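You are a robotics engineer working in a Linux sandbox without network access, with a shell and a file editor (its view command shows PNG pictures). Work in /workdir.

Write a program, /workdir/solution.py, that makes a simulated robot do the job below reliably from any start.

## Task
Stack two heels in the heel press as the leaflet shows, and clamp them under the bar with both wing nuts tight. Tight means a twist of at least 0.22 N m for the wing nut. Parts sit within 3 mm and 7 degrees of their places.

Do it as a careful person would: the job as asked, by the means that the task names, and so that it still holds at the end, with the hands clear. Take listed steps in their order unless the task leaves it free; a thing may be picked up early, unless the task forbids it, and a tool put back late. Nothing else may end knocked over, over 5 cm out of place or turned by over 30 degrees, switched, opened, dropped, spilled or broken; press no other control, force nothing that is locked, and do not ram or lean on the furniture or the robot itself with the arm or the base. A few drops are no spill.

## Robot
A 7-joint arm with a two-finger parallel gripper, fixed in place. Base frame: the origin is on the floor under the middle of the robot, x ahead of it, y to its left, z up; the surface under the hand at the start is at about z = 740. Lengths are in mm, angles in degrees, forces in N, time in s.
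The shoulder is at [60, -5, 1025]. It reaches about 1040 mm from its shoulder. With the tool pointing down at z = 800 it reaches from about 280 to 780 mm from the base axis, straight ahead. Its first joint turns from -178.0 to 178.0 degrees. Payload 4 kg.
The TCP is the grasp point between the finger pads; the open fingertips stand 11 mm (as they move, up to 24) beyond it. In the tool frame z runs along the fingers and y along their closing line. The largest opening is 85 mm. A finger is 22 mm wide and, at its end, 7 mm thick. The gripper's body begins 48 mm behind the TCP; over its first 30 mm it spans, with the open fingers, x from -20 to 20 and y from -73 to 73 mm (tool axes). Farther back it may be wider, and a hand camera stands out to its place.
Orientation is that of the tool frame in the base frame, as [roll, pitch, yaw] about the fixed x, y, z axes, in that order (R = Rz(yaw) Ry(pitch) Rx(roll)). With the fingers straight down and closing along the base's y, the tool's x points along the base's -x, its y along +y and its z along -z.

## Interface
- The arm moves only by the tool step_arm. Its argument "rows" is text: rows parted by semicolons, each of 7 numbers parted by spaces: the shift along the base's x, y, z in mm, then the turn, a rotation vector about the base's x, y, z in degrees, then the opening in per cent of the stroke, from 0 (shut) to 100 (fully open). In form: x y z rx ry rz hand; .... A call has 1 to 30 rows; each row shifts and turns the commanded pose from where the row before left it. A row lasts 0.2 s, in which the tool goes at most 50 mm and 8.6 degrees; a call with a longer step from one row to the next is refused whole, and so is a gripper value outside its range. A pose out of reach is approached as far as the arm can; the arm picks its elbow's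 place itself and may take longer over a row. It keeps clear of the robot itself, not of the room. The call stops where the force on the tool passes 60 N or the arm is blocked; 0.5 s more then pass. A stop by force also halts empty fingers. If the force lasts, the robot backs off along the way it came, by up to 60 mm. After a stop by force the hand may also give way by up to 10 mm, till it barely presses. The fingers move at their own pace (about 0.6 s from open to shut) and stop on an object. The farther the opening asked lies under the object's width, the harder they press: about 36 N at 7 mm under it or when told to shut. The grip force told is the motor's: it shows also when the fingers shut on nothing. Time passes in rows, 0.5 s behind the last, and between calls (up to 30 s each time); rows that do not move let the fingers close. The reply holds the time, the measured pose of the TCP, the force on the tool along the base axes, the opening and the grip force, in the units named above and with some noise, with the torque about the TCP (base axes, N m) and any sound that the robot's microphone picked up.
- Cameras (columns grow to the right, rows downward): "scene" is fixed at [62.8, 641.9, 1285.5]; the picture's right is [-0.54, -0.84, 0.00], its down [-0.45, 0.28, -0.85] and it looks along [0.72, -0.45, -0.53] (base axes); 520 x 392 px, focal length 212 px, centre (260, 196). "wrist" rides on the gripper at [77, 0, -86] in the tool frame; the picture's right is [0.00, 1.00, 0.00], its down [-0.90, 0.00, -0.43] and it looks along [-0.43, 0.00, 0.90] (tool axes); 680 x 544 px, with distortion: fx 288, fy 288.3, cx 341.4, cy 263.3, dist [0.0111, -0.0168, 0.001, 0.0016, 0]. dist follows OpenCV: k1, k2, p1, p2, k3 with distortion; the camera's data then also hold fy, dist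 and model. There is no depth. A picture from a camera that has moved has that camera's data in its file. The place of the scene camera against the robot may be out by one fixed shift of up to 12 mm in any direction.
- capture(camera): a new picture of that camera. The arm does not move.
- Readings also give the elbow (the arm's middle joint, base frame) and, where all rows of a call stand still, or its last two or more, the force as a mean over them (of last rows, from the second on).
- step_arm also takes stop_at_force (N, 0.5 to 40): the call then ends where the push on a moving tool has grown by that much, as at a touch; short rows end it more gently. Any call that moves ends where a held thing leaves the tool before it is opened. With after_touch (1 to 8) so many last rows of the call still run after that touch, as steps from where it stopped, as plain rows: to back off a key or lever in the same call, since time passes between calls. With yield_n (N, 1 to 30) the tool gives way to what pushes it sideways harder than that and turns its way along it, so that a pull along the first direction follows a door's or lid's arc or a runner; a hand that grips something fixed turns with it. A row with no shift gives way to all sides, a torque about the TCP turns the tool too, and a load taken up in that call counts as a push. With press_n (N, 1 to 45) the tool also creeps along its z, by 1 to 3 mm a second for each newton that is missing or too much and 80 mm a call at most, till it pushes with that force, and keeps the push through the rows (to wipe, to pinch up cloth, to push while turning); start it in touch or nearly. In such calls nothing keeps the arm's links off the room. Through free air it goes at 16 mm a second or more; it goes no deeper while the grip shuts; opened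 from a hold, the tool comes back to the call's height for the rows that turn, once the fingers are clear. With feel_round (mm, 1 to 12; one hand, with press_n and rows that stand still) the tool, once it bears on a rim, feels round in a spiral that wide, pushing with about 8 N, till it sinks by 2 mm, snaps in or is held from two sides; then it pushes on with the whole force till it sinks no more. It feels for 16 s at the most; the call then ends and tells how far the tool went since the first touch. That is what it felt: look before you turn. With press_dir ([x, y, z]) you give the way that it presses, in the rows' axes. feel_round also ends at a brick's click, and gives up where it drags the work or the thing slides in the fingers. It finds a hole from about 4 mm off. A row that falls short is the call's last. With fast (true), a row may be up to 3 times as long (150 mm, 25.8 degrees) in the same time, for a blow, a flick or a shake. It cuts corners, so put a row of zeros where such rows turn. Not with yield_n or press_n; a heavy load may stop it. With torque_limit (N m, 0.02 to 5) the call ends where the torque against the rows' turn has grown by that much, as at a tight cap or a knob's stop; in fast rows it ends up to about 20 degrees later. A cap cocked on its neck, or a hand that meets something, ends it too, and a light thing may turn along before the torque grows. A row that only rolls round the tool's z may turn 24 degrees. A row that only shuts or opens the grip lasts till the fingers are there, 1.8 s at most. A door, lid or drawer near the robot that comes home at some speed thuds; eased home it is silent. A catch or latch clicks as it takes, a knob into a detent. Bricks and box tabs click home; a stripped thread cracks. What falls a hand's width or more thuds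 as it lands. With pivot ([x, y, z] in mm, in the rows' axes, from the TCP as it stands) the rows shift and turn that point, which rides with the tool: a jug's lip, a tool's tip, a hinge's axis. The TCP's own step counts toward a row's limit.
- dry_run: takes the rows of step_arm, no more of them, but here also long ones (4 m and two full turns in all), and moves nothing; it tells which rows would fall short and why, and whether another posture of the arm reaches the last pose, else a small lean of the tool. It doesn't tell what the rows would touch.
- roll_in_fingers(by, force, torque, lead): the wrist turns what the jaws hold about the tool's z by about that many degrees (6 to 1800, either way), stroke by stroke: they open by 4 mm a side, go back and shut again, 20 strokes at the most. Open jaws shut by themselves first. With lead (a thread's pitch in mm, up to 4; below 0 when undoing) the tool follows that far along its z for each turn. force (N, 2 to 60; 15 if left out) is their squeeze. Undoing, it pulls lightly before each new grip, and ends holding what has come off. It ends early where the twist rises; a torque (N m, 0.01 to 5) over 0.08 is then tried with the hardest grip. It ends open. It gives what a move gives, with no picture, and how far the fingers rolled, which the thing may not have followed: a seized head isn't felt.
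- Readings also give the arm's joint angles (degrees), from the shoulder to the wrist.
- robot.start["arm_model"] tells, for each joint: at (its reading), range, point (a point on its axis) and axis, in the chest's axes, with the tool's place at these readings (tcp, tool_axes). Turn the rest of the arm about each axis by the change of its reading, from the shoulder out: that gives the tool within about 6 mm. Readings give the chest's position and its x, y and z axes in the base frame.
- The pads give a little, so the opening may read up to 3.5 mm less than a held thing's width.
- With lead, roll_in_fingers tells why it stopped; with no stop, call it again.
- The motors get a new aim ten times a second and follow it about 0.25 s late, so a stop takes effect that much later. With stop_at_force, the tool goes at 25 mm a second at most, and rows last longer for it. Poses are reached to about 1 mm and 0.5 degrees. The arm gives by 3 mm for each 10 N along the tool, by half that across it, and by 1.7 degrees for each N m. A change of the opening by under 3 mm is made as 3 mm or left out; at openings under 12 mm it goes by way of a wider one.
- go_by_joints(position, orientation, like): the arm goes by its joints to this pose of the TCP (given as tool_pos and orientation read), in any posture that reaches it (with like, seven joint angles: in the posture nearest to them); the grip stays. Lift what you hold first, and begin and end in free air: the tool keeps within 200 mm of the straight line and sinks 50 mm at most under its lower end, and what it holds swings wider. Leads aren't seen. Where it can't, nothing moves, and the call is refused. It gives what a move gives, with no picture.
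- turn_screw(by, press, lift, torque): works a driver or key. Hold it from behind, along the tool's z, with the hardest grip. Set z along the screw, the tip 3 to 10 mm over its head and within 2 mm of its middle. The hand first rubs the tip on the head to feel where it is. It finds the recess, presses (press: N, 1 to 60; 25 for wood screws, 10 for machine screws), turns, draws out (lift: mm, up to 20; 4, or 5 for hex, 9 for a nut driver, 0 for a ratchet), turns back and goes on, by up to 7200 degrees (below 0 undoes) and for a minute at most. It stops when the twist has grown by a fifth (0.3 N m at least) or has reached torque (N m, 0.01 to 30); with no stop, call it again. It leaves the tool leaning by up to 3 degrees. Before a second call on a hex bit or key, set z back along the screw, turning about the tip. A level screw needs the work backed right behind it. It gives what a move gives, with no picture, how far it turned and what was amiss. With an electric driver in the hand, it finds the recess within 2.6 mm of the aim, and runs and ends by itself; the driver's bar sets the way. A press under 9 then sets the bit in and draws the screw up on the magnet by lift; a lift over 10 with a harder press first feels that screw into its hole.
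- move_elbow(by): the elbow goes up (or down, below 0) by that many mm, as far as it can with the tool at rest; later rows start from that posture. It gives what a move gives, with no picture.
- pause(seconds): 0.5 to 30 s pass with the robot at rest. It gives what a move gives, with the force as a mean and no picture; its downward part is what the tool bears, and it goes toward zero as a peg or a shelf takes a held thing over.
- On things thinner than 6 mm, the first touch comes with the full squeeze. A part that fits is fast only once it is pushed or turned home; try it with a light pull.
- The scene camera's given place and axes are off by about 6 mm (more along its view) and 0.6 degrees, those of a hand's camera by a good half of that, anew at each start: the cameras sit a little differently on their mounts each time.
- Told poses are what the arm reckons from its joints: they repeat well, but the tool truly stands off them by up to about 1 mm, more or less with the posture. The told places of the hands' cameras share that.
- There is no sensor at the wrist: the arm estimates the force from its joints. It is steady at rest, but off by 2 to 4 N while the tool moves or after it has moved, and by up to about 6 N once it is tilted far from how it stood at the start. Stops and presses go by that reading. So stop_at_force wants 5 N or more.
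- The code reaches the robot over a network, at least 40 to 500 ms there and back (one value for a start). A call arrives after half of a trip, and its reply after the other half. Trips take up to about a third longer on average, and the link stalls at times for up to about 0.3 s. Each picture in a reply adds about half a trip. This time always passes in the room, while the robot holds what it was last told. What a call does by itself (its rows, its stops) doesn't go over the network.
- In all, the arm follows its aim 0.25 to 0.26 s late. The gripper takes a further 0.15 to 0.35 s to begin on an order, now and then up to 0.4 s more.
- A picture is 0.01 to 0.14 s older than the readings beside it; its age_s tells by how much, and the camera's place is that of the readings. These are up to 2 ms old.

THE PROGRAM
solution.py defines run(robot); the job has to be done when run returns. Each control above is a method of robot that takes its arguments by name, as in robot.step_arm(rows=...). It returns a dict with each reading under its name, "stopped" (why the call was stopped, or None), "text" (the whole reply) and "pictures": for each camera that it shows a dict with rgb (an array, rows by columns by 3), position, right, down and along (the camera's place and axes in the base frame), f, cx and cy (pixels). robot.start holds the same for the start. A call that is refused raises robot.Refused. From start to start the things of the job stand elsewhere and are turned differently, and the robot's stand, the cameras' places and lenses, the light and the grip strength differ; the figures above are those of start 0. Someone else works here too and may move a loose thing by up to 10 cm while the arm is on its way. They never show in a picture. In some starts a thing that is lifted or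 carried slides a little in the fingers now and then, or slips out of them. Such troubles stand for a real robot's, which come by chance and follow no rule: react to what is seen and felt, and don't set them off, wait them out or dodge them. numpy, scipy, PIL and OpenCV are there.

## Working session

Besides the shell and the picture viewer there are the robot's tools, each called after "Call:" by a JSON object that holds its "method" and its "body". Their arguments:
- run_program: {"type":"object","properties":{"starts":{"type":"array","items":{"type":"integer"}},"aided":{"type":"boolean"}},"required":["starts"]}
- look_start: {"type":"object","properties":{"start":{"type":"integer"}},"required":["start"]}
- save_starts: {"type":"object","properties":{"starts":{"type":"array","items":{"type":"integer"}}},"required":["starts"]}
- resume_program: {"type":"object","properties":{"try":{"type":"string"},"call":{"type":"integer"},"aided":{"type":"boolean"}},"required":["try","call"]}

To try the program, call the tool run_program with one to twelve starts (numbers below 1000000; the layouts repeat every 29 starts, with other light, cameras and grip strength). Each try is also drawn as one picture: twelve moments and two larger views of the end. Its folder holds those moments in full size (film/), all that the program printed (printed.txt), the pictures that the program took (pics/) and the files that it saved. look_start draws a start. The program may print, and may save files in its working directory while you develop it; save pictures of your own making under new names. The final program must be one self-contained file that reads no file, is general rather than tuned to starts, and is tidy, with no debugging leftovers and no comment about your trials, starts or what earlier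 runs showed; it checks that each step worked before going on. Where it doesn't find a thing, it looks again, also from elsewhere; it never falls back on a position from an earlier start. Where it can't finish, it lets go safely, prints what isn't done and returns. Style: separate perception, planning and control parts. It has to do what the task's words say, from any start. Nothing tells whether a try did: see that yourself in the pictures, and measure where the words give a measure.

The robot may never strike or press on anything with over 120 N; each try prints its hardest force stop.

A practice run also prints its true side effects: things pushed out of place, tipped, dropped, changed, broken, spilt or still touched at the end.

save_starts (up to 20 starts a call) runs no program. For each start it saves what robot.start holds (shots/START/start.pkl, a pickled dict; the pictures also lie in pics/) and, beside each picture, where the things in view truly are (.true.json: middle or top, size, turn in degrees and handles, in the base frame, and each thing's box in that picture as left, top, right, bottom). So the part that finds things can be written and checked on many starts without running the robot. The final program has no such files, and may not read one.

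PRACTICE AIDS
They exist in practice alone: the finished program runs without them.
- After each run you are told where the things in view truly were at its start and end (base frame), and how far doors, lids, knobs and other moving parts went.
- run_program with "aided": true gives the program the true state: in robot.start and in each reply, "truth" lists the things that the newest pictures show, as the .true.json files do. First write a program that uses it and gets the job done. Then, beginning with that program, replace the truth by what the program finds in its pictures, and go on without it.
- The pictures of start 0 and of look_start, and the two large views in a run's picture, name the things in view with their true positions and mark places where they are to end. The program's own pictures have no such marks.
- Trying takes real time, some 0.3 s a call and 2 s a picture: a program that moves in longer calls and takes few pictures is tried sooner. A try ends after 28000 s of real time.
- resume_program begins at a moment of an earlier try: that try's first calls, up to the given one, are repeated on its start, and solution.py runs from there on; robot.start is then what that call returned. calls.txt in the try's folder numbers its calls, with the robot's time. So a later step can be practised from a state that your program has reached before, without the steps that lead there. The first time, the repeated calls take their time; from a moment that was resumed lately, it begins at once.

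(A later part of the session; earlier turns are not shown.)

```bash
cd /workdir; ls runs/042_start39 runs/042_start39/fits | head -120; cat dev/hooks.py
```

```text
runs/042_start39:
calls.txt
film
film.png
fits
joints.txt
log.txt
ov
pics
printed.txt
solution.py
state
views.pkl

runs/042_start39/fits:
031_held.pkl
033_held.pkl
038_stack.pkl
047_held.pkl
049_held.pkl
054_stack.pkl
065_rest.pkl
087_held.pkl
089_held.pkl
094_stack.pkl
116_held.pkl
118_held.pkl
123_held.pkl
139_held.pkl
141_held.pkl
146_stack.pkl
154_held.pkl
156_held.pkl
161_stack.pkl
170_held.pkl
183_fallen.pk
205_held.pkl
207_held.pkl
212_stack.pkl
221_held.pkl
223_held.pkl
228_stack.pkl
249_held.pkl
266_held.pkl
268_held.pkl
273_stack.pkl
282_held.pkl
298_fallen.pk
320_held.pkl
322_held.pkl
327_stack.pkl
336_held.pkl
338_held.pkl
343_stack.pkl
352_held.pkl
368_fallen.pk
368_rest.pkl
391_held.pkl
393_held.pkl
398_stack.pkl
409_fallen.pk
429_fallen.pk
435_held.pkl
437_held.pkl
457_fallen.pk
477_fallen.pk
483_held.pkl
485_held.pkl

# ---- dev hooks ----
import pickle,time,traceback,os
np.set_printoptions(precision=2,suppress=True,linewidth=200)
JL=open('joints.txt','w'); LOG=open('log.txt','w'); CALLS=[0]; T0=time.time()
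def log(*a): print('[%d]'%CALLS[0],*a,file=LOG,flush=True)
class Proxy:
    def __init__(s,r): s.r=r; s.start=r.start; s.Refused=r.Refused
    def __getattr__(s,n):
        f=getattr(s.r,n)
        def g(**k):
            CALLS[0]+=1; rep=f(**k)
            if n!='capture': print(CALLS[0],n,rep['tool_pos'],rep['orientation'],rep['joint angles'],rep['elbow'],rep['gripper_width'],rep['clock'],file=JL,flush=True)
            if n=='capture': LASTPIC[0]=rep['pictures'][k['camera']]; TRUTH[0]=rep.get('truth')
            elif rep.get('stopped') or k.get('stop_at_force') or k.get('torque_limit') or k.get('press_n'):
                log('  ',' '.join('%s=%s'%(a[:6],b) for a,b in k.items() if a!='rows'),'pos',rep['tool_pos'],'F',rep['wrist_force'],'T',rep['ft_torque'],'w',rep['gripper_width'],(rep.get('stopped') or '').replace('the force on the tool changed by as much as was asked','touch').split('; the commanded')[0][:120])
            for line in rep.get('text','').split('\n'):
                if any(w in line for w in ('sound','heard','thud','crack','click','microphone')): log('   SOUND',line)
            return rep
        return g
LASTPIC=[None]; TRUTH=[None]
def overlay(view,model,pose,name,half=None):
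    e=model(apply(inverse(pose),view.eye)); P=apply(pose,e.points); px=view.project(P); vis=view.sees(P)
    c=(px.min(0)+px.max(0))/2; h=half or max(50,(px.max(0)-px.min(0)).max()/2+25); k=200/h
    M=np.array([[k,0,200-k*c[0]],[0,k,200-k*c[1]]])
    im=cv2.warpAffine((view.rgb*130).clip(0,255).astype(np.uint8)[...,::-1].copy(),M,(400,400),flags=cv2.INTER_CUBIC)
    for q,v in zip(px,vis): cv2.circle(im,tuple(np.round((k*(q-c)+200)*16).astype(int)),12,(0,255,0) if v else (255,0,255),-1,cv2.LINE_AA,4)
    os.makedirs('ov',exist_ok=True); cv2.imwrite('ov/%03d_%s.png'%(CALLS[0],name),im)
_look=Arm.look
def look(self):
    v=_look(self); v.saved=(LASTPIC[0],v.tool.copy(),self.opening,self.mount.copy()); return v
Arm.look=look
def keep(view,name,**k):
    os.makedirs('fits',exist_ok=True); pickle.dump(dict(view=view.saved,**k),open('fits/%03d_%s.pkl'%(CALLS[0],name),'wb'))
_fit_held=fit_held
def fit_held(view,kind,expected,pinch,*a):
    f=_fit_held(view,kind,expected,pinch,*a); T=inverse(view.tool)
    log('held',kind.name,'sup %.2f seen %.2f'%(f.support,f.seen),'moved',difference(T@expected@shift(*pinch.point),T@f.pose@shift(*pinch.point)),'w',view.opening)
    overlay(view,kind.edges,f.pose,'held'); keep(view,'held',kind=kind.name,expected=expected,pinch=vars(pinch),pose=f.pose); return f
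class _P(pickle.Pickler):
    def persistent_id(s,o): return o.name if any(o is k for k in KINDS) else None
    def reducer_override(s,o):
        if type(o).__name__ in ('Scene','Part','Load','Pinch','Screwing') : return (dict,(),None,None,iter([('__c',type(o).__name__)]+list(vars(o).items())))
        return NotImplemented
class _U(pickle.Unpickler):
    def persistent_load(s,n): return {k.name:k for k in KINDS}[n]
def _revive(o,memo):
    if isinstance(o,dict) and '__c' in o:
        if id(o) not in memo:
            c=globals()[o['__c']]; r=memo[id(o)]=c.__new__(c); r.__dict__.update({k:_revive(v,memo) for k,v in o.items() if k!='__c'})
        return memo[id(o)]
    if isinstance(o,dict): return {k:_revive(v,memo) for k,v in o.items()}
    if isinstance(o,list): return [_revive(v,memo) for v in o]
    return o
def dump_scene(job):
    os.makedirs('state',exist_ok=True)
    _P(open('state/%d.pkl'%CALLS[0],'wb')).dump(dict(job={k:v for k,v in vars(job).items() if k not in('robot','arm')},arm={k:v for k,v in vars(job.arm).items() if k not in('robot','reply')}))
def load_scene(job,path):
    d=_revive(_U(open(path,'rb')).load(),{}); job.__dict__.update(d['job']); job.arm.__dict__.update(d['arm'])
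    CALLS[0]=int(os.path.basename(path)[:-4])
def _wrap(name,before=None,after=None):
    f=getattr(Job,name)
    def g(self,*a,**k):
        if before: before(self,*a,**k)
        try: r=f(self,*a,**k)
        except Trouble as e: log('TROUBLE in',name,e); raise
        except Exception: log('BUG',traceback.format_exc()); raise
        if after: after(self,r,*a,**k)
        return r
    setattr(Job,name,g)
_wrap('advance',lambda j,k,s:(log('=== advance',k.name,s,'clock',j.arm.reply['clock'],'real %.0f'%(time.time()-T0),'joints',j.arm.joints.round()),dump_scene(j)))
_wrap('take',lambda j,g:log('take',g.part.kind.name,g.part.middle,'slant %.0f'%slant_of(g.part.pose),'tilt',g.tilt,'roll %.0f'%np.degrees(np.arcsin(g.tool[2,1])),'askew'*g.part.askew,'flipped'*g.part.flipped,'pinch',round(g.pinch.yaw),round(g.pinch.width,1),'open',round(g.opening,1)))
_wrap('drag',lambda j,g:log('DRAG',g.part.kind.name,g.part.middle,'askew'*g.part.askew,'tilt',g.tilt,'way',g.way))
_wrap('search',lambda j,p:log('search',np.round(p),'missing',[k.name for k in j.scene.missing()]),lambda j,r,*a:log('parts',' '.join('%s%s'%(p.kind.name.split()[0],p.middle[:2].round().astype(int).tolist()) for p in j.scene.loose)))
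_wrap('recover',lambda j:(log('RECOVER',j.arm.opening,j.arm.asked,j.load is not None),dump_scene(j)))
_wrap('set_down',lambda j:(dump_scene(j),log('set down slant %.0f'%slant_of(j.load.rest),'tool slant %.0f'%(180-slant_of(j.load.tool_for(j.load.rest))))))
_wrap('get_bearings'); _wrap('right_wrist',lambda j:log('UNFLIP')); _wrap('start_nut',lambda j,r:dump_scene(j)); _wrap('tighten',lambda j:(log('=== tighten'),dump_scene(j)),lambda j,r:dump_scene(j))
_wrap('turn_nut',None,lambda j,r,n,*a,**k:log('turn',[m is n for m in j.scene.placed].index(True)-11,a,'z %.2f'%n.pose[2,3],r))
_find_again=find_again
def find_again(view,part,*a):
    r=_find_again(view,part,*a); kind=part.kind; who=traceback.extract_stack(limit=2)[0].name
    if who=='measure' or r is None:
        log('rest',who,kind.name,'GONE %s'%part.middle if r is None else 'moved %s'%difference(part.pose@shift(*kind.middle),r@shift(*kind.middle)))
        overlay(view,kind.edges,part.pose if r is None else r,'rest'); keep(view,'rest',kind=kind.name,expected=part.pose,pose=r)
    return r
_fit_stacked=fit_stacked
def fit_stacked(view,part):
    f=_fit_stacked(view,part); kind=part.kind
    log('stacked',kind.name,'sup %.2f seen %.2f'%(f.support,f.seen),'moved',difference(part.pose,f.pose))
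    overlay(view,kind.edges,f.pose,'stack'); keep(view,'stack',kind=kind.name,expected=part.pose,pose=f.pose); return f
_note=Job.note_parts
def note_parts(self,view):
    r=_note(self,view); VIEWS.append(view.saved); pickle.dump(VIEWS,open('views.pkl','wb')); return r
Job.note_parts=note_parts; VIEWS=[]
_ff=find_fallen
def find_fallen(views,kinds,near,known,floor,**k):
    p=_ff(views,kinds,near,known,floor,**k)
    log('inspect',kinds[0].name,np.round(near),len(views),p and (p.middle,'slant %.0f'%slant_of(p.pose),'askew'*p.askew,'flipped'*p.flipped))
    _P(open('fits/%03d_fallen.pk'%CALLS[0],'wb')).dump(dict(views=[v.saved for v in views],kinds=kinds,near=near,known=known,floor=floor,part=p,truth=TRUTH[0]))
    if p: overlay(views[0],p.kind.edges_askew,p.pose,'fallen')
    return p
os.makedirs('fits',exist_ok=True)
_run=run
def resumed(robot,path):
    robot=Proxy(robot); st=dict(robot.start); st['pictures']=pickle.load(open('/workdir/shots/0/start.pkl','rb'))['pictures']; robot.start=st
    job=Job(robot); load_scene(job,path); return job
def run(robot):
    try: _run(Proxy(robot))
    except Exception: log(traceback.format_exc()); print(traceback.format_exc()[-500:])
```

```bash
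cd /workdir; cat src/p0_models.py
```

```text
"""Stack two heels in the heel press, lay the bar on them and tighten both wing nuts.

The file has five parts: models, perception, planning, control and the job itself.
Lengths are in mm, angles in degrees; poses are 4 x 4 matrices in the base frame.
"""
import functools
import itertools
from dataclasses import dataclass, replace

import cv2
import numpy as np
from scipy.optimize import least_squares
from scipy.spatial import cKDTree
from scipy.spatial.transform import Rotation


# ======================================================================================
# Models: poses, the hand, the press and the parts
# ======================================================================================

class Trouble(Exception):
    """A step did not work; the message says what was seen or felt."""


def shift(x=0.0, y=0.0, z=0.0):
    pose = np.eye(4)
    pose[:3, 3] = x, y, z
    return pose


def turn(x=0.0, y=0.0, z=0.0):
    """The pose of a rotation vector."""
    pose = np.eye(4)
    pose[:3, :3] = cv2.Rodrigues(np.radians([x, y, z], dtype=float))[0]
    return pose


def nudge(six):
    """The pose of three shifts and a rotation vector."""
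    return shift(*six[:3]) @ turn(*six[3:])


def inverse(pose):
    return np.linalg.inv(pose)


def apply(pose, points):
    return np.asarray(points, float) @ pose[:3, :3].T + pose[:3, 3]


def difference(start, goal):
    """Shift and rotation vector, along the base axes, that lead from one pose to another."""
    rotation = Rotation.from_matrix(goal[:3, :3] @ start[:3, :3].T)
    return np.r_[goal[:3, 3] - start[:3, 3], rotation.as_rotvec(degrees=True)]


def stepped(pose, row):
    """A pose after a shift and a turn along the base axes; the reverse of difference."""
    return shift(*(pose[:3, 3] + row[:3])) @ turn(*row[3:]) @ shift(*-pose[:3, 3]) @ pose


def distance(a, b):
    return float(np.linalg.norm(a[:3, 3] - b[:3, 3]))


def mismatch(points, others):
    """How far each point lies from the nearest of some others."""
    return cKDTree(others).query(points)[0]


def wrap(angle):
    return (angle + 180.0) % 360.0 - 180.0


def yaw_of(pose):
    """The direction of a pose's x axis, judged by its y axis, which stays level under a tilt."""
    return float(np.degrees(np.arctan2(-pose[0, 1], pose[1, 1])))


def slant_of(pose):
    """The angle between a pose's z axis and the vertical."""
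    return float(np.degrees(np.arccos(np.clip(pose[2, 2], -1, 1))))


def level(x, y, z, yaw):
    return shift(x, y, z) @ turn(z=yaw)


def raised(pose, height):
    return shift(z=height) @ pose


def at_height(pose, z):
    return raised(pose, z - pose[2, 3])


def backed(tool, by):
    """A tool pose drawn back from a grip: upward, as far as that goes without moving toward either finger."""
    up = (0, 0, 1) - tool[2, 1] * tool[:3, 1]
    return shift(*(by * up / np.linalg.norm(up))) @ tool


DOWN = turn(x=180)


def tool_pose(point, heading, tilt=0.0):
    """Fingers down, the camera on the side of heading; a tilt swings the fingers to that side."""
    return level(*point, heading) @ turn(y=-tilt) @ DOWN


BENCH_Z = 740.0
SHOULDER = np.array([60.0, 0.0, 1025.0])
STROKE = 85.0


def fingertip_z(opening):
    """How far the fingertips stand beyond the TCP; they swing forward as they shut."""
    return np.sqrt(57.15 ** 2 - (opening / 2 - 4.9) ** 2) - 32.5


@functools.lru_cache(maxsize=None)
def hand_boxes(opening):
    """Boxes (lower and upper corners, tool frame) that enclose the hand; fingers first."""
    y, tip = opening / 2, fingertip_z(opening)
    finger = [((-11, y, tip - 38), (11, y + 7, tip)),
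              ((-9, y + 7, tip - 38), (9, y + 12, tip - 7)),
              ((-14, y + 1, tip - 57), (14, y + 18, tip - 37)),
              ((-14, y + 18, tip - 62), (14, y + 31, tip - 44)),
              ((-20, 0.4 * y + 4, tip - 80), (20, 0.5 * y + 52, tip - 57)),
              ((-20, 30, -92), (20, 71, tip - 80))]
    mirrored = [((lo[0], -hi[1], lo[2]), (hi[0], -lo[1], hi[2])) for lo, hi in finger]
    body = [((-20, -42, -100), (20, 42, -48)),
            ((-42, -42, -330), (42, 42, -100)),
            ((-53, -19, -120), (-20, 19, -82)),
            ((38, -46, -172), (86, 46, -138)),
            ((38, -22, -122), (103, 22, -82))]
    return np.array(finger + mirrored + body, float)


def circle(centre, radius, count):
    """Points on a level circle, and their outward normals."""
    angle = (np.arange(count) + 0.5) * 2 * np.pi / count
    normals = np.c_[np.cos(angle), np.sin(angle), np.zeros(count)]
    return np.add(centre, radius * normals), normals


def along_polygon(corners, spacing):
    """Evenly spaced points on an anticlockwise level polygon, and their outward normals."""
    corners = np.asarray(corners, float)
    sides = np.roll(corners, -1, 0) - corners
    lengths = np.linalg.norm(sides, axis=1)
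    ends = np.cumsum(lengths)
    count = int(ends[-1] / spacing)
    run = (np.arange(count) + 0.5) * ends[-1] / count
    side = np.searchsorted(ends, run)
    ahead = sides[side] / lengths[side, None]
    points = corners[side] + ahead * (run - ends[side] + lengths[side])[:, None]
    return np.c_[points, np.zeros(count)], np.c_[ahead[:, 1], -ahead[:, 0], np.zeros(count)]


def rectangle(half_x, half_y):
    return np.array([(half_x, -half_y), (half_x, half_y), (-half_x, half_y), (-half_x, -half_y)], float)


def heel_outline(width, margin=0.0):
    """A heel's outline about the middle of its two pin holes; x points to its round back."""
    radius, corner = width / 2 + margin, width / 2 - 1.5 + margin
    angle = np.radians(np.linspace(-90, 90, 37))
    back = np.c_[width / 2 - 19 + radius * np.cos(angle), radius * np.sin(angle)]
    across = np.linspace(1, -1, 13)
    return np.r_[back, np.c_[-18 - margin - 2 * across ** 2, corner * across]]


# The press, about the middle of its plate's top; x points away from its lettering.
PLATE = rectangle(54, 134)
PLATE_HEIGHT = 16.0
SCREWS = [(x, y, 0.5) for x in (-43, 43) for y in (-124, 124)]
HEEL_PLACES = (46.0, -46.0)
PIN_HOLES = (10.0, -10.0)
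PIN_HEIGHT = 40.7
STUD_X, STUD_PLACES, STUD_HEIGHT = 3.0, (108.0, -108.0), 63.3
LEAD = 1.25
CAUGHT_DEPTH = 3.0  # How far a nut sits down its stud once the thread has caught.

# The leaflet is a tent card: half its width, half its depth and its height.
LEAFLET = (210.0, 96.5, 265.0)

# Picture channels. A model edge names the one that falls from its inside to its outside;
# the last two stand for a step either way in brightness or in warmth.
BRIGHT, WARM, DARK, GOLDEN, ANY_LIGHT, ANY_WARMTH = range(6)


@dataclass
class Edges:
    """Points on a thing's edges; seen from the camera, the inside lies left of each tangent."""
    points: np.ndarray
    tangents: np.ndarray
    channels: np.ndarray
    weights: np.ndarray

    @staticmethod
    def flat(points, normals, channels, weight=1.0):
        ones = np.ones(len(points))
        return Edges(points, np.cross((0, 0, 1), normals), (channels * ones).astype(int), weight * ones)

    @staticmethod
    def join(*groups):
        return Edges(*(np.concatenate(columns) for columns in zip(*(vars(group).values() for group in groups))))

    def only(self, chosen):
        return Edges(*(column[chosen] for column in vars(self).values()))


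def press_edges(eye):
    """The screws and both sides of the printed heel outlines.

    From afar, blur widens the lines and wipes out the screws' sockets, so their heads stand in for those.
    """
    span = np.linalg.norm(eye)
    radius, channel, weight = (1.9, DARK, 2.0) if span < 360 else (5.1, BRIGHT, 1.0)
    groups = [Edges.flat(*circle(screw, radius, 12), channel, weight) for screw in SCREWS]
    for y in HEEL_PLACES:
        points, normals = along_polygon(heel_outline(58, 1.9) + (0, y), 5.0)
        groups.append(Edges.flat(points + max(0.9, span / 240) * normals, normals, BRIGHT, 0.3))
        groups.append(Edges.flat(points - max(0.9, span / 240) * normals, normals, DARK, 0.3))
    return Edges.join(*groups)


def leaflet_edges(_eye):
    """The foot and the sides of the leaflet's front face, about the middle of its foot."""
    half, depth, height = LEAFLET
    slope = np.hypot(depth, height)
    points, normals = along_polygon(rectangle(slope / 2, half) + (slope / 2, 0), 12.0)
    face = turn(y=-np.degrees(np.arctan2(height, depth)))
    edges = Edges.flat(points, normals, BRIGHT).only(points[:, 0] < 0.7 * slope)
    return Edges(apply(face, edges.points), apply(face, edges.tangents), edges.channels, edges.weights)


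@dataclass
class Pinch:
    """A place on a part for the pads: the middle between them, the turn of their line from y, and their gap.

    With doubt, it holds less surely; only some pinches leave the fingers room in the press.
    A roll of a quarter turn lays their line along the part's z. In a rough pinch the gap may end up smaller.
    """
    point: tuple
    yaw: float
    width: float
    doubt: float = 0.0
    fits_press: bool = False
    tilts: tuple = (0, 15, -15, 25, -25, 35, 45)
    roll: float = 0.0
    rough: bool = False

    @property
    def jaws(self):
        return level(*self.point, self.yaw) @ turn(x=self.roll)


class Slab:
    """A flat part; its frame lies in its underside.

    Its hull is points on its rims, and its shell adds some on its top. Its body and corners are a few points
    inside it and on its edges, for a quick comparison with a picture. Over its core it can be pressed on.
    """
    CHAMFER = 0.3

    def __init__(self, name, colour, outline, thickness, holes, hole_radius, pinches):
        self.name, self.colour, self.outline, self.thickness = name, colour, outline, thickness
        self.holes, self.hole_radius, self.pinches = holes, hole_radius, pinches
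        long = colour == "metal"
        self.middle = self.core = np.r_[(outline.min(0) + outline.max(0)) / 2, thickness / 2]
        self.rests, self.flip = [np.eye(4)], shift(z=thickness) @ turn(x=180)
        self.rim, self.normals = along_polygon(outline, 5.0 if long else 2.5)
        top = self.rim + (0, 0, thickness)
        self.hull = np.r_[self.rim, top]
        self.shell = np.concatenate([self.hull] + [(top - inset * self.normals)[::2] for inset in (7, 14)])
        rim, normals = along_polygon(outline, 18.0 if long else 7.0)
        self.corners = Edges.join(*(Edges.flat(rim + (0, 0, z), normals, ANY_LIGHT) for z in (0, thickness)))
        self.body = np.concatenate([rim - inset * normals + (0, 0, z)
                                    for inset, z in ((2, 1), (2, thickness - 1), (11, thickness / 2))])
        offsets = [(0, 0, 0), *([(0, 30, 0), (0, -30, 0)] if long else circle((0, 0, 0), 13, 6)[0])]
        self.fallen_pinches = pinches + [
            Pinch(tuple(self.middle + offset), 0, thickness, 1 + np.linalg.norm(offset) / 6, roll=roll)
            for roll in (90, -90) for offset in offsets]

    def faces(self):
        """Point sets whose pictures make up the part's patch of colour."""
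        return [np.c_[self.outline, np.full(len(self.outline), self.thickness)]]

    def edges(self, eye):
        top = self.rim + (0, 0, self.thickness)
        wall = ((eye - top) * self.normals).sum(1) * self.thickness / max(eye[2], 30.0)
        if self.colour == "black":
            rim = Edges.flat(np.where(wall[:, None] > 0, self.rim, top), self.normals, DARK, np.where(wall > 0, 0.6, 1))
        elif self.colour == "metal":
            rim = Edges.flat(top - self.CHAMFER * self.normals, self.normals, ANY_LIGHT)
        else:
            rim = Edges.flat(top, self.normals, np.where(wall > 1, BRIGHT, WARM), np.where(abs(wall) < 1, 0.5, 1))
        return Edges.join(rim, *(Edges.flat(*circle((0, y, self.thickness), self.hole_radius, 16), DARK, 2.0)
                                 for y in self.holes))

    def edges_askew(self, eye):
        """Edges for any attitude and background: of the face toward the eye, and the far rim where the wall shows."""
        near = self.thickness * (eye[2] > self.thickness / 2)
        wall = ((eye - self.rim) * self.normals).sum(1) > 0.12 * abs(eye[2])
        outer = ANY_LIGHT if self.colour in ("black", "metal") else ANY_WARMTH
        holes = self.holes if abs(eye[2]) > 0.5 * np.linalg.norm(eye) else ()
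        return Edges.join(
            Edges.flat(self.rim + (0, 0, near), self.normals, np.where(wall, ANY_LIGHT, outer), np.where(wall, 0.3, 1)),
            Edges.flat(self.rim + (0, 0, self.thickness - near), self.normals, outer).only(wall),
            *(Edges.flat(*circle((0, y, near), self.hole_radius, 16), ANY_LIGHT, 1.5) for y in holes))


class WingNut:
    """Its frame lies in its foot, with z along the thread and y along the wings."""
    name, colour = "wing nut", "brass"
    RADIUS, LENGTH, SPAN, TIP_Z = 8.5, 12.0, 42.0, 15.5
    WING = [(7.0, 3.0), (11.3, 3.3), (21.0, 13.0), (20.5, 18.8), (18.9, 21.2), (15.8, 21.9), (12.0, 21.0), (7.0, 12.2)]
    middle, core = np.array([0, 0, 11.0]), np.array([0, 0, 5.0])
    LYING, UPRIGHT = shift(z=RADIUS) @ turn(y=90), np.eye(4)
    ON_WINGS, INVERTED = shift(z=13.9) @ turn(y=125), shift(z=22) @ turn(y=180)
    rests = [LYING, LYING @ turn(z=19), LYING @ turn(z=-19), ON_WINGS, UPRIGHT, INVERTED]
    pinches = [Pinch((0, 0, TIP_Z), 0, SPAN, 0, True), Pinch((0, 0, TIP_Z), 180, SPAN, 0, True)]
    lying_pinches = [Pinch((0, 0, z), yaw, 42.0, 2, tilts=(0,)) for z in (10, 21) for yaw in (0, 180)]
    lying_pinches += [Pinch((0, 0, 9), 0, 23.0, 4, tilts=(0, 12, 24, 32, -12, -24), roll=roll, rough=True)
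                      for roll in (90, -90)]
    fallen_pinches = pinches + lying_pinches[-2:] + [Pinch((0, 0, 7), yaw, 17.0, 1) for yaw in (90, -90)]
    fallen_pinches += [Pinch((0, y, 15), yaw, 3.2, 8) for y in (20, -20) for yaw in (90, -90)]

    def __init__(self):
        hub = np.concatenate([circle((0, 0, z), self.RADIUS, 24)[0] for z in (0, self.LENGTH)])
        wing = np.array([(x, y, z) for x in (-1.6, 1.6) for y, z in self.WING])
        self.pieces = [hub, wing, wing * (1, -1, 1)]
        self.hull = self.shell = np.concatenate(self.pieces)
        self.body = np.concatenate([0.82 * each + 0.18 * each.mean(0) for each in (hub[::2], *self.pieces[1:])])
        self.edges_askew = self.edges

    def faces(self):
        return [piece[cv2.convexHull(piece[:, axes].astype(np.float32), returnPoints=False).ravel()]
                for piece in self.pieces for axes in ([0, 1], [1, 2], [0, 2])]

    def silhouette(self, eye):
        facing = np.linalg.inv(Rotation.align_vectors([eye - self.middle], [(0, 0, 1)])[0].as_matrix())

        def flatten(points):
            local = (points - eye) @ facing.T
            return (local[:, :2] * 100 / -local[:, 2:]).astype(np.float32)

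        rings = [piece[cv2.convexHull(flatten(piece), returnPoints=False).ravel()] for piece in self.pieces]
        points, tangents = [], []
        for ring in rings:
            others = [flatten(other) for other in rings if other is not ring]
            for a, b in zip(ring, np.roll(ring, -1, 0)):
                length = np.linalg.norm(np.diff(flatten(np.array([a, b])), axis=0)) * np.linalg.norm(eye) / 100
                count = int(length / 1.5 + 0.6)
                along = a + np.outer((np.arange(count) + 0.5) / max(count, 1), b - a)
                for point, flat in zip(along, flatten(along).tolist()):
                    if all(cv2.pointPolygonTest(other, flat, True) < -0.3 for other in others):
                        points.append(point)
                        tangents.append((b - a) / np.linalg.norm(b - a))
        return Edges(np.array(points), np.array(tangents), np.full(len(points), GOLDEN), np.ones(len(points)))

    def edges(self, eye):
        """The silhouette, and the rim and the bore of that end of the hub which faces the eye."""
        centre = np.array([0, 0, self.LENGTH * (eye[2] > 0)])
        toward = (eye - centre) / np.linalg.norm(eye - centre)
        rim, normals = circle(centre, self.RADIUS, 36)
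        inner = (normals @ toward > 0.25) & (np.abs(rim[:, 0]) > 3) & (abs(toward[2]) > 0.15)
        bore = Edges.flat(*circle(centre, 4.0, 16), ANY_LIGHT).only(slice(16 * (abs(toward[2]) > 0.6)))
        return Edges.join(self.silhouette(eye), Edges.flat(rim, normals, ANY_LIGHT).only(inner), bore)


def heel_layer(name, colour, width, thickness, holes):
    """Between the press's studs the fingers have room only at a heel's breast and back, not at its sides."""
    radius, z = width / 2, thickness - 2.5
    pinches = [Pinch((radius - 19.5, 0, z), yaw, width + 1, 0, True) for yaw in (90, -90)]
    pinches += [Pinch((radius - 23, 0, z), yaw, width) for yaw in (0, 180)]
    for side in (1, -1):
        corner = np.array([-radius - 1, side * (radius - 1.5)])
        length = np.linalg.norm(corner)
        middle = (radius - 19, 0) + corner * (length - radius) / (2 * length)
        across = np.degrees(np.arctan2(corner[1], corner[0]))
        pinches += [Pinch((*middle, z), across + yaw, length + radius, 3) for yaw in (90, -90)]
    return Slab(name, colour, heel_outline(width), thickness, holes, 2.5, pinches)


LIFTS = [heel_layer(f"{size} heel lift", colour, width, 9.0, PIN_HOLES)
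         for size, colour, width in (("largest", "brown", 58), ("large", "tan", 54),
                                     ("medium", "brown", 50), ("small", "tan", 46))]
TIP = heel_layer("rubber heel tip", "black", 44, 8.0, ())
BAR = Slab("press bar", "metal", rectangle(14, 124), 12.0, STUD_PLACES, 4.8,
           [Pinch((0, side * y, 8), side * 90, 28, abs(y - 13) / 6, y > 0)
            for y in (13, 28, -5, -25) for side in (1, -1)])
NUT = WingNut()
LAYERS = LIFTS + [TIP]
KINDS = LAYERS + [BAR, NUT]

# The leaflet's steps: each part, and whether it goes on the left (0) or the right (1) of the press.
STEPS = [(kind, side) for kind in KINDS for side in ((0,) if kind is BAR else (0, 1))]


@dataclass(eq=False)
class Part:
    kind: object
    pose: np.ndarray
    askew: bool = False  # It does not rest on the bench in a plain way.
    flipped: bool = False  # A heel tip whose ribs face away from its z axis.

    @property
    def middle(self):
        return apply(self.pose, self.kind.middle)

    @property
    def lying(self):
        return self.kind is NUT and slant_of(self.pose) > 45

    @property
    def wrong_way_up(self):
        return self.lying or self.flipped

    def lean(self, pose):
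        """By how much the part would be off the right way up in a pose; only the nut and the tip have a top."""
        slant = slant_of(pose)
        return 180 - slant if self.flipped or (slant > 90 and self.kind not in (NUT, TIP)) else slant
```

```bash
cd /workdir; cat src/p4_job.py
```

```text
# ======================================================================================
# The job
# ======================================================================================

# Places to look down on, about the press.
OVERVIEW = ((0, 330), (0, -330), (110, 0))
SEARCH = ((0, 0), (-130, -200), (-130, 200), (120, 250), (-120, 450), (120, -250), (-120, -450))

# Tool poses for calibrating the camera: x, y and z about the press, heading and tilt.
CALIBRATION = ((-60, 0, 200, 0, 0), (-60, 0, 110, 0, 0), (-70, 0, 130, 0, 25),
               (-25, 30, 150, -80, 0), (-25, -30, 150, 80, 0), (-30, 0, 130, 135, 0))

# The twist (N m) at which a wing nut is left: well over the 0.22 asked for, since the arm reads it only roughly.
TIGHT_TORQUE = 0.65


@dataclass
class Load:
    """A part in the fingers: where it is pinched, its pose in the tool frame, and how it can be set down."""
    part: Part
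    pinch: Pinch
    held: np.ndarray
    rest: np.ndarray

    def tool_for(self, pose):
        return pose @ inverse(self.held)


class Job:
    """Finds the things, brings each part to its place and checks it there."""

    def __init__(self, robot):
        self.robot, self.arm = robot, Arm(robot)
        self.scene = self.load = None

    # ---- Looking around ----

    def find_press(self):
        """Look where the first picture shows something like the press, then all along the bench."""
        arm = self.arm
        first = View(self.robot.start["pictures"]["wrist"], arm.pose, arm.opening, arm.mount)
        places = [pose[:3, 3] for pose in plate_candidates(first)[:2]]
        places += [apply(level(*SHOULDER[:2], 0, angle), (560, 0, 0)) for angle in (0, 35, -35, 70, -70)]
        arm.move(at_height(arm.aim, max(arm.aim[2, 3], ROAMING_Z + 30)))
        for place in places:
            arm.swing_to(overlook(place))
            view = arm.look()
            for guess in plate_candidates(view)[:3]:
                fit = fit_press(view, guess)
                if fit.support > 0.6 and fit.seen > 0.7:
                    return fit.pose, view
        raise Trouble("the heel press was not found")

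    def get_bearings(self):
        """Find the press, the leaflet and the parts, and calibrate the camera on the press."""
        arm = self.arm
        press, view = self.find_press()
        views, close = [view], []
        for x, y in OVERVIEW:
            arm.move(overlook(apply(press, (x, y, 0)), yaw_of(press)), 45)
            views.append(arm.look())
        for x, y, z, heading, tilt in CALIBRATION:
            pose = tool_pose(apply(press, (x, y, z)), yaw_of(press) + heading, tilt)
            if reachable(pose, slack=14):
                arm.move(pose, 45)
                close.append(arm.look())
        arm.mount, press = calibrate(close, press)
        for view in views:
            view.remount(arm.mount)
        self.scene = Scene(press, find_leaflet(views, press))
        for view in views + close:
            self.note_parts(view)
        self.search(())
        return True

    def look_from(self, pose):
        """The view from a pose, or None if there is no clear way to it."""
        route = plan_route(self.scene, self.arm.aim, pose, self.arm.opening)
        if route is None:
            return None
        self.arm.travel(route)
        return self.arm.look()

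    def note_parts(self, view):
        """Add the missing parts that a view shows lying free; returns the colours and places of those that do not."""
        scene, doubtful = self.scene, []

        def allowed(point):
            return scene.in_sight(view.eye, point, on_bench=True) and all(
                np.linalg.norm(point - part.middle) > 18 for part in scene.loose)

        colours = {kind.colour for kind in scene.missing()}
        for part in find_parts(view, [kind for kind in KINDS if kind.colour in colours], allowed, scene.floor):
            if not scene.lies_free(part):
                doubtful.append((part.kind.colour, part.middle))
            elif part.kind in scene.missing():
                scene.add(part)
        return doubtful

    def check_parts(self, view, place):
        """Update the loose parts about a place that a view should show, and forget those that it does not."""
        scene = self.scene
        for part in list(scene.loose):
            if np.linalg.norm(part.middle[:2] - place[:2]) < 200 and view.sees(apply(part.pose, part.kind.hull)).all():
                pose = None if part.askew else find_again(view, part, scene.floor)
                if pose is None:
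                    scene.loose.remove(part)
                else:
                    part.pose = pose

    def look_around(self, point):
        """Close views of a place from several sides."""
        return list(filter(None, map(self.look_from, viewpoints(self.scene, point))))

    def inspect(self, colour, point):
        """Look closely for a missing part of a colour, however it lies."""
        scene = self.scene
        kinds = [kind for kind in scene.missing() if kind.colour == colour]
        views = self.look_around(point) if kinds else []
        part = find_fallen(views, kinds, point, scene.known, scene.floor) if len(views) > 1 else None
        if part is not None:
            scene.add(part)

    def search(self, points):
        """Look down on a first point, then on further ones and all over the bench until all parts are accounted for.

        If none is missing at first, something may have been moved. Last of all, the press is looked at closely.
        """
        scene, inspected = self.scene, []
        complete = not scene.missing()
        places = [apply(scene.press, (x, y, 0)) for x, y in SEARCH + OVERVIEW]
        for index, place in enumerate([*points, *places]):
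            if not scene.missing() and (index or not points):
                return
            view = self.look_from(overlook(place))
            if view is None:
                continue
            if complete:
                self.check_parts(view, place)
            suspects = self.note_parts(view)
            for kind in scene.missing():
                marks = [point for point in stains(view, kind.colour, scene.known, scene.floor)
                         if scene.in_sight(view.eye, point, on_bench=False)]
                marks.sort(key=lambda point: np.linalg.norm(point[:2] - place[:2]))
                if kind is BAR and index <= len(points):
                    marks = [place]
                suspects += [(kind.colour, point) for point in marks[:2]]
            for colour, point in suspects:
                if all(colour != other or np.linalg.norm(point[:2] - done[:2]) > 30 for other, done in inspected):
                    inspected.append((colour, point))
                    self.inspect(colour, point)
        for kind, side in STEPS:
            if kind in scene.missing():
                self.inspect(kind.colour, scene.place_of(kind, side)[:3, 3])

    # ---- Handling parts ----

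    def go_over(self, goal):
        """Travel to above a tool pose."""
        arm, load = self.arm, self.load
        carried = None if load is None else apply(load.held, load.part.kind.hull)
        route = plan_route(self.scene, arm.aim, goal, arm.opening, carried)
        if route is None:
            raise Trouble("no clear way was found for the hand")
        arm.travel(route)

    def rise(self):
        arm = self.arm
        if arm.aim[2, 3] < self.scene.travel_z - 5:
            first = between(arm.aim, raised(arm.aim, 5), 2.5)
            arm.travel(first + between(first[-1], at_height(arm.aim, self.scene.travel_z), 20))

    def right_wrist(self):
        """A wrist that has flipped over comes back when the elbow is raised with the hand stretched out."""
        heading = azimuth(self.scene.press[:3, 3])
        point = apply(level(*SHOULDER[:2], 0, heading), (580, 0, self.scene.travel_z + 70))
        self.go_over(tool_pose(point, heading, 55))
        self.arm.raise_elbow()
        self.arm.move(tool_pose(point, heading))

    def measure(self, grip):
        """Look closely at a resting part from above a grip, and also from other sides if that is not enough.

        One view is never enough for a nut, whose ways of resting look alike from above.
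        """
        arm, scene, part = self.arm, self.scene, grip.part
        arm.work_fingers(grip.opening)
        self.go_over(hover_for(scene, grip.tool))
        view = arm.look()
        pose = None if part.kind is NUT else find_again(view, part, scene.floor)
        if pose is not None:
            part.pose = pose
            part.flipped = part.kind is TIP and is_flipped(view, part)
            return
        views, others = [view] + self.look_around(part.middle), [other for other in scene.known if other is not part]
        found = find_fallen(views, [part.kind], part.middle, others, scene.floor, expected=True)
        if found is None:
            scene.loose.remove(part)
            raise Trouble(f"the {part.kind.name} is not where it was seen")
        vars(part).update(vars(found))

    def take(self, grip):
        """Grip a part and lift it."""
        arm, scene, part, tool = self.arm, self.scene, grip.part, grip.tool
        arm.work_fingers(grip.opening)
        self.go_over(backed(tool, 20))
        arm.move(backed(tool, 20))
        if arm.feel(tool, 8) > 2.5:
            raise Trouble(f"the fingers met something beside the {part.kind.name}")
        arm.work_fingers(0 if grip.pinch.rough else max(0, grip.pinch.width - 9))
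        if not (1.5 if grip.pinch.rough else grip.pinch.width - 5) < arm.opening < grip.pinch.width + 3:
            raise Trouble(f"the fingers did not shut on the {part.kind.name} as they should")
        held = inverse(arm.pose) @ part.pose
        self.load = Load(part, grip.pinch, shift(y=-apply(held, grip.pinch.point)[1]) @ held, grip.rest)
        scene.loose.remove(part)
        self.rise()

    def drag(self, grip):
        """Press the shut fingertips on a part, draw it along the bench and look where it has got to."""
        arm, part = self.arm, grip.part
        arm.work_fingers(0)
        self.go_over(grip.tool)
        arm.move(raised(grip.tool, 15))
        if not 0.5 < arm.feel(raised(grip.tool, -10), 6, 1.0) < 20:
            raise Trouble(f"the fingertips did not come down on the {part.kind.name}")
        arm.lean(-4.5)
        arm.feel(shift(*grip.way) @ arm.aim, 15, 3.0)
        self.rise()
        self.scene.loose.remove(part)
        self.search([part.middle + grip.way])

    def see_load(self):
        """Check that the part has not slid in the fingers; returns whether it was made out there.

        A heel's layer was measured better on the bench than it can be in the hand.
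        """
        load, view = self.load, self.arm.look()
        fit = fit_held(view, load.part.kind, view.tool @ load.held, load.pinch)
        seen, pinch = inverse(view.tool) @ fit.pose, shift(*load.pinch.point)
        moved = difference(load.held @ pinch, seen @ pinch)
        if np.linalg.norm(moved[:3]) > 2.4 or np.linalg.norm(moved[3:]) > 4:
            load.held = shift(z=3) @ load.held
            raise Trouble(f"the {load.part.kind.name} has slid in the fingers")
        if fit.support > 0.6 and load.part.kind not in LAYERS:
            load.held = seen
        return fit.support > 0.45

    def carry_over(self, place):
        """Bring the held part over a place; returns the tool's pose for putting it there."""
        self.go_over(self.load.tool_for(place))
        if not self.see_load():
            raise Trouble(f"the {self.load.part.kind.name} was not made out in the fingers")
        return self.load.tool_for(place)

    def let_go(self, opening):
        """Open the fingers and draw them back."""
        arm, self.load = self.arm, None
        arm.work_fingers(opening)
        if abs(arm.aim[2, 1]) > 0.2:
            arm.move(backed(arm.aim, 30), 5)
        self.rise()

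    def lower_load(self, pose):
        """Bring the held part down on the bench; returns whether it met nothing on the way.

        In a rough pinch, it may hang lower than it lay.
        """
        tool, sag = self.load.tool_for(pose), 18 * self.load.pinch.rough
        self.go_over(tool)
        self.arm.move(raised(tool, 22 + sag))
        return self.arm.feel(raised(tool, -6), 6, 1.5) < 12 + sag

    def set_down(self):
        """Set the held part down at a free spot of the bench; if it drops over there, look how it has come to lie.

        Where there is no such spot, it goes back to where it came from.
        """
        scene, load, taken = self.scene, self.load, []
        for _ in range(3):
            plan = plan_set_down(scene, load.part, load.held, load.pinch.width, load.rest, taken)
            if plan is None:
                break
            pose, opening = plan
            if self.lower_load(pose):
                self.let_go(opening)
                part = replace(load.part, pose=pose)
                if part.askew or load.pinch.rough or (part.kind is not NUT and slant_of(pose) > 1):
                    self.search([part.middle])
                else:
                    scene.add(part)
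                return
            taken.append(pose[:3, 3])
            self.rise()
        self.lower_load(load.part.pose)
        self.let_go(load.pinch.width + 6)
        raise Trouble(f"no free spot was found for the {load.part.kind.name}")

    def seat(self, place):
        """Lower the held part over the pins or studs into its place, and check it there."""
        arm, scene, load = self.arm, self.scene, self.load
        kind = load.part.kind
        if kind is BAR:
            place = min((place, place @ turn(z=180)), key=lambda pose: strain(load.tool_for(pose)))
        entry = scene.press[2, 3] + (STUD_HEIGHT if kind is BAR else PIN_HEIGHT) - place[2, 3]
        for aside in (0, 1.3, -1.3):
            tool = self.carry_over(place) @ shift(aside)
            arm.move(raised(tool, entry + 5))
            if arm.feel(raised(tool, -6), 10, 2.0) - 6 < 2.3:
                break
            self.rise()
        else:
            raise Trouble(f"the {kind.name} did not go down into its place")
        self.let_go(load.pinch.width + 10)
        if not self.note_placed(kind, place):
            raise Trouble(f"the {kind.name} is not seen in its place")

    def note_placed(self, kind, place):
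        """Whether the camera shows a flat part in its place; if so, it counts as placed."""
        part = Part(kind, place)
        fit = fit_stacked(self.arm.look(), part)
        there = fit.support > 0.6 and fit.seen > 0.4 and distance(fit.pose, place) < 3
        if there:
            self.scene.placed.append(part)
        return there

    # ---- The wing nuts ----

    def start_nut(self, stud):
        """Set the held nut on a stud, give it half a turn and try it with a light pull."""
        arm, load = self.arm, self.load
        place = min((stud @ turn(z=yaw) for yaw in range(0, 360, 5)),
                    key=lambda pose: abs(twist_of(load.tool_for(pose)) - 50))
        for _ in range(3):
            tool = self.carry_over(place)
            arm.move(raised(tool, 5))
            arm.feel(raised(tool, -8), 6, 0.7)
            arm.lean(-3.5)
            arm.twist([screwed(arm.aim, stud, angle) for angle in np.linspace(7.5, 180, 24)], 0.45)
            height = arm.pose[2, 3]
            arm.lean(6.5)
            if arm.pose[2, 3] - height < 1.0:
                arm.lean(height - arm.aim[2, 3])
                pose = level(*stud[:2, 3], stud[2, 3] - CAUGHT_DEPTH, yaw_of(arm.pose @ load.held))
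                self.scene.placed.append(Part(NUT, pose))
                self.load = None
                arm.work_fingers(NUT.SPAN + 12)
                self.rise()
                return
            self.rise()
        raise Trouble("the wing nut did not catch on its stud")

    def grip_hub(self, nut):
        """Take a nut on its stud by the hub, coming round clockwise so that the wrist's friction is taken up."""
        arm, tool = self.arm, hub_grip(nut.pose)
        lead_in = screwed(tool, nut.pose, -5)
        arm.work_fingers(NUT.SPAN + 12)
        if distance(arm.aim, tool) > 10:
            self.rise()
            self.go_over(lead_in)
            arm.move(raised(lead_in, 20))
            if arm.feel(lead_in, 8) > 2.5:
                raise Trouble("the fingers met something beside a wing nut")
            arm.move(tool)
        else:
            back = twist_of(lead_in) - twist_of(arm.aim)
            arm.travel(between(arm.aim, lead_in, laps=round((back - wrap(back)) / 360)) + [tool])
        arm.work_fingers(2 * NUT.RADIUS - 9)
        if not -4 < arm.opening - 2 * NUT.RADIUS < 6:
            nut.pose = nut.pose @ turn(z=-50)
            raise Trouble("the fingers did not shut on a wing nut's hub")
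        return tool

    def turn_nut(self, nut, angle, pace, slip=0.0):
        """Screw a nut down by one stroke, at so many degrees a row; returns whether it came up tight.

        A stiff nut lags behind the fingers, so it is reckoned to have turned less by the slip.
        """
        arm, tool = self.arm, self.grip_hub(nut)
        angles = np.arange(pace, min(angle, twist_of(tool) + 140) + 0.1, pace)
        tight = arm.twist([screwed(tool, nut.pose, each) for each in angles], TIGHT_TORQUE)
        turned = (yaw_of(tool) - yaw_of(arm.pose) + 90) % 360 - 90
        nut.pose = screwed(nut.pose, nut.pose, turned - slip)
        arm.work_fingers(NUT.SPAN + 12)
        return tight

    def tighten(self):
        """Run both nuts down near the bar and tighten them by turns, so that it stays level; then try each again."""
        nuts = [part for part in reversed(self.scene.placed) if part.kind is NUT]
        bar_top = self.scene.place_of(BAR, 0)[2, 3] + BAR.thickness
        for nut in nuts:
            while nut.pose[2, 3] > bar_top + 0.3:
                if self.turn_nut(nut, 180, 7.5):
                    break
        for _ in range(2):
            slack = nuts[::-1]
            for _ in range(20):
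                slack = [nut for nut in slack if not self.turn_nut(nut, 90, 3.0, slip=10)]
            if slack:
                raise Trouble("a wing nut turns without getting tight")
        if any(nut.pose[2, 3] > bar_top + 0.8 for nut in nuts):
            raise Trouble("a wing nut has stuck above the bar")
        return True

    # ---- The steps ----

    def advance(self, kind, side):
        """Bring a part of a kind one move nearer to its place; returns whether it is there."""
        scene, place = self.scene, self.scene.place_of(kind, side)
        if self.arm.wrist_flipped:
            self.right_wrist()
        grip, family = next_grip(scene, kind)
        scene.failures.append(grip.manner)
        if not grip.part.askew:
            part = grip.part
            self.measure(grip)
            scene.failures.pop()
            grip, family = next_grip(scene, kind)
            if grip.part is not part:
                return False
            scene.failures.append(grip.manner)
        if family is dragging_grips:
            self.drag(grip)
            return False
        self.take(grip)
        onward = family is onward_grips and not grip.part.wrong_way_up
        if onward:
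            self.see_load()
            (self.start_nut if kind is NUT else self.seat)(place)
        else:
            self.set_down()
        scene.failures.clear()
        return onward

    def get_clear(self):
        """Lift the hand clear of everything and put down what it still holds."""
        arm = self.arm
        arm.settle()
        if not arm.holds_something:
            self.load = None
        if self.load is None:
            arm.work_fingers(min(STROKE, max(arm.asked, arm.opening + 8)))
        self.rise()
        if self.load is not None:
            self.set_down()

    def recover(self):
        """Get clear and look again where the trouble was."""
        if self.scene is not None:
            places = [self.arm.pose[:3, 3].copy()] + ([] if self.load is None else [self.load.part.middle])
            self.get_clear()
            self.search(places)

    def persist(self, step, tries):
        """Repeat a step until it reports that it is done; recover after each trouble, unless it just keeps coming."""
        troubles = []
        for _ in range(tries):
            try:
                if troubles:
                    self.recover()
                if step():
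                    return
                troubles.clear()
            except (Trouble, ValueError, cv2.error) as trouble:
                print(f"Trouble: {trouble}.")
                troubles.append(str(trouble))
                if troubles[-4:] == troubles[-1:] * 4:
                    break
        raise Trouble("the step could not be done")

    def do(self):
        """Work through the job; returns the names of the steps that are not done."""
        steps = [("find the press and the parts", self.get_bearings, 3)]
        steps += [(f"fit the {kind.name}" + ("" if kind is BAR else (" on the left", " on the right")[side]),
                   functools.partial(self.advance, kind, side), 14) for kind, side in STEPS]
        steps += [("tighten the wing nuts", self.tighten, 5)]
        for index, (_, step, tries) in enumerate(steps):
            try:
                self.persist(step, tries)
            except Trouble:
                return [name for name, _, _ in steps[index:]]
        return []

    def withdraw(self):
        """Leave the hand empty and high above the bench."""
        if self.scene is not None:
            self.get_clear()
            self.go_over(overlook(self.scene.press[:3, 3]))


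def run(robot):
    job = Job(robot)
    left = job.do()
    try:
        job.withdraw()
    except Trouble as trouble:
        print(f"Trouble: {trouble}.")
    print(f"Not done: {'; '.join(left)}." if left else "Both heels are clamped, and both wing nuts are tight.")
```

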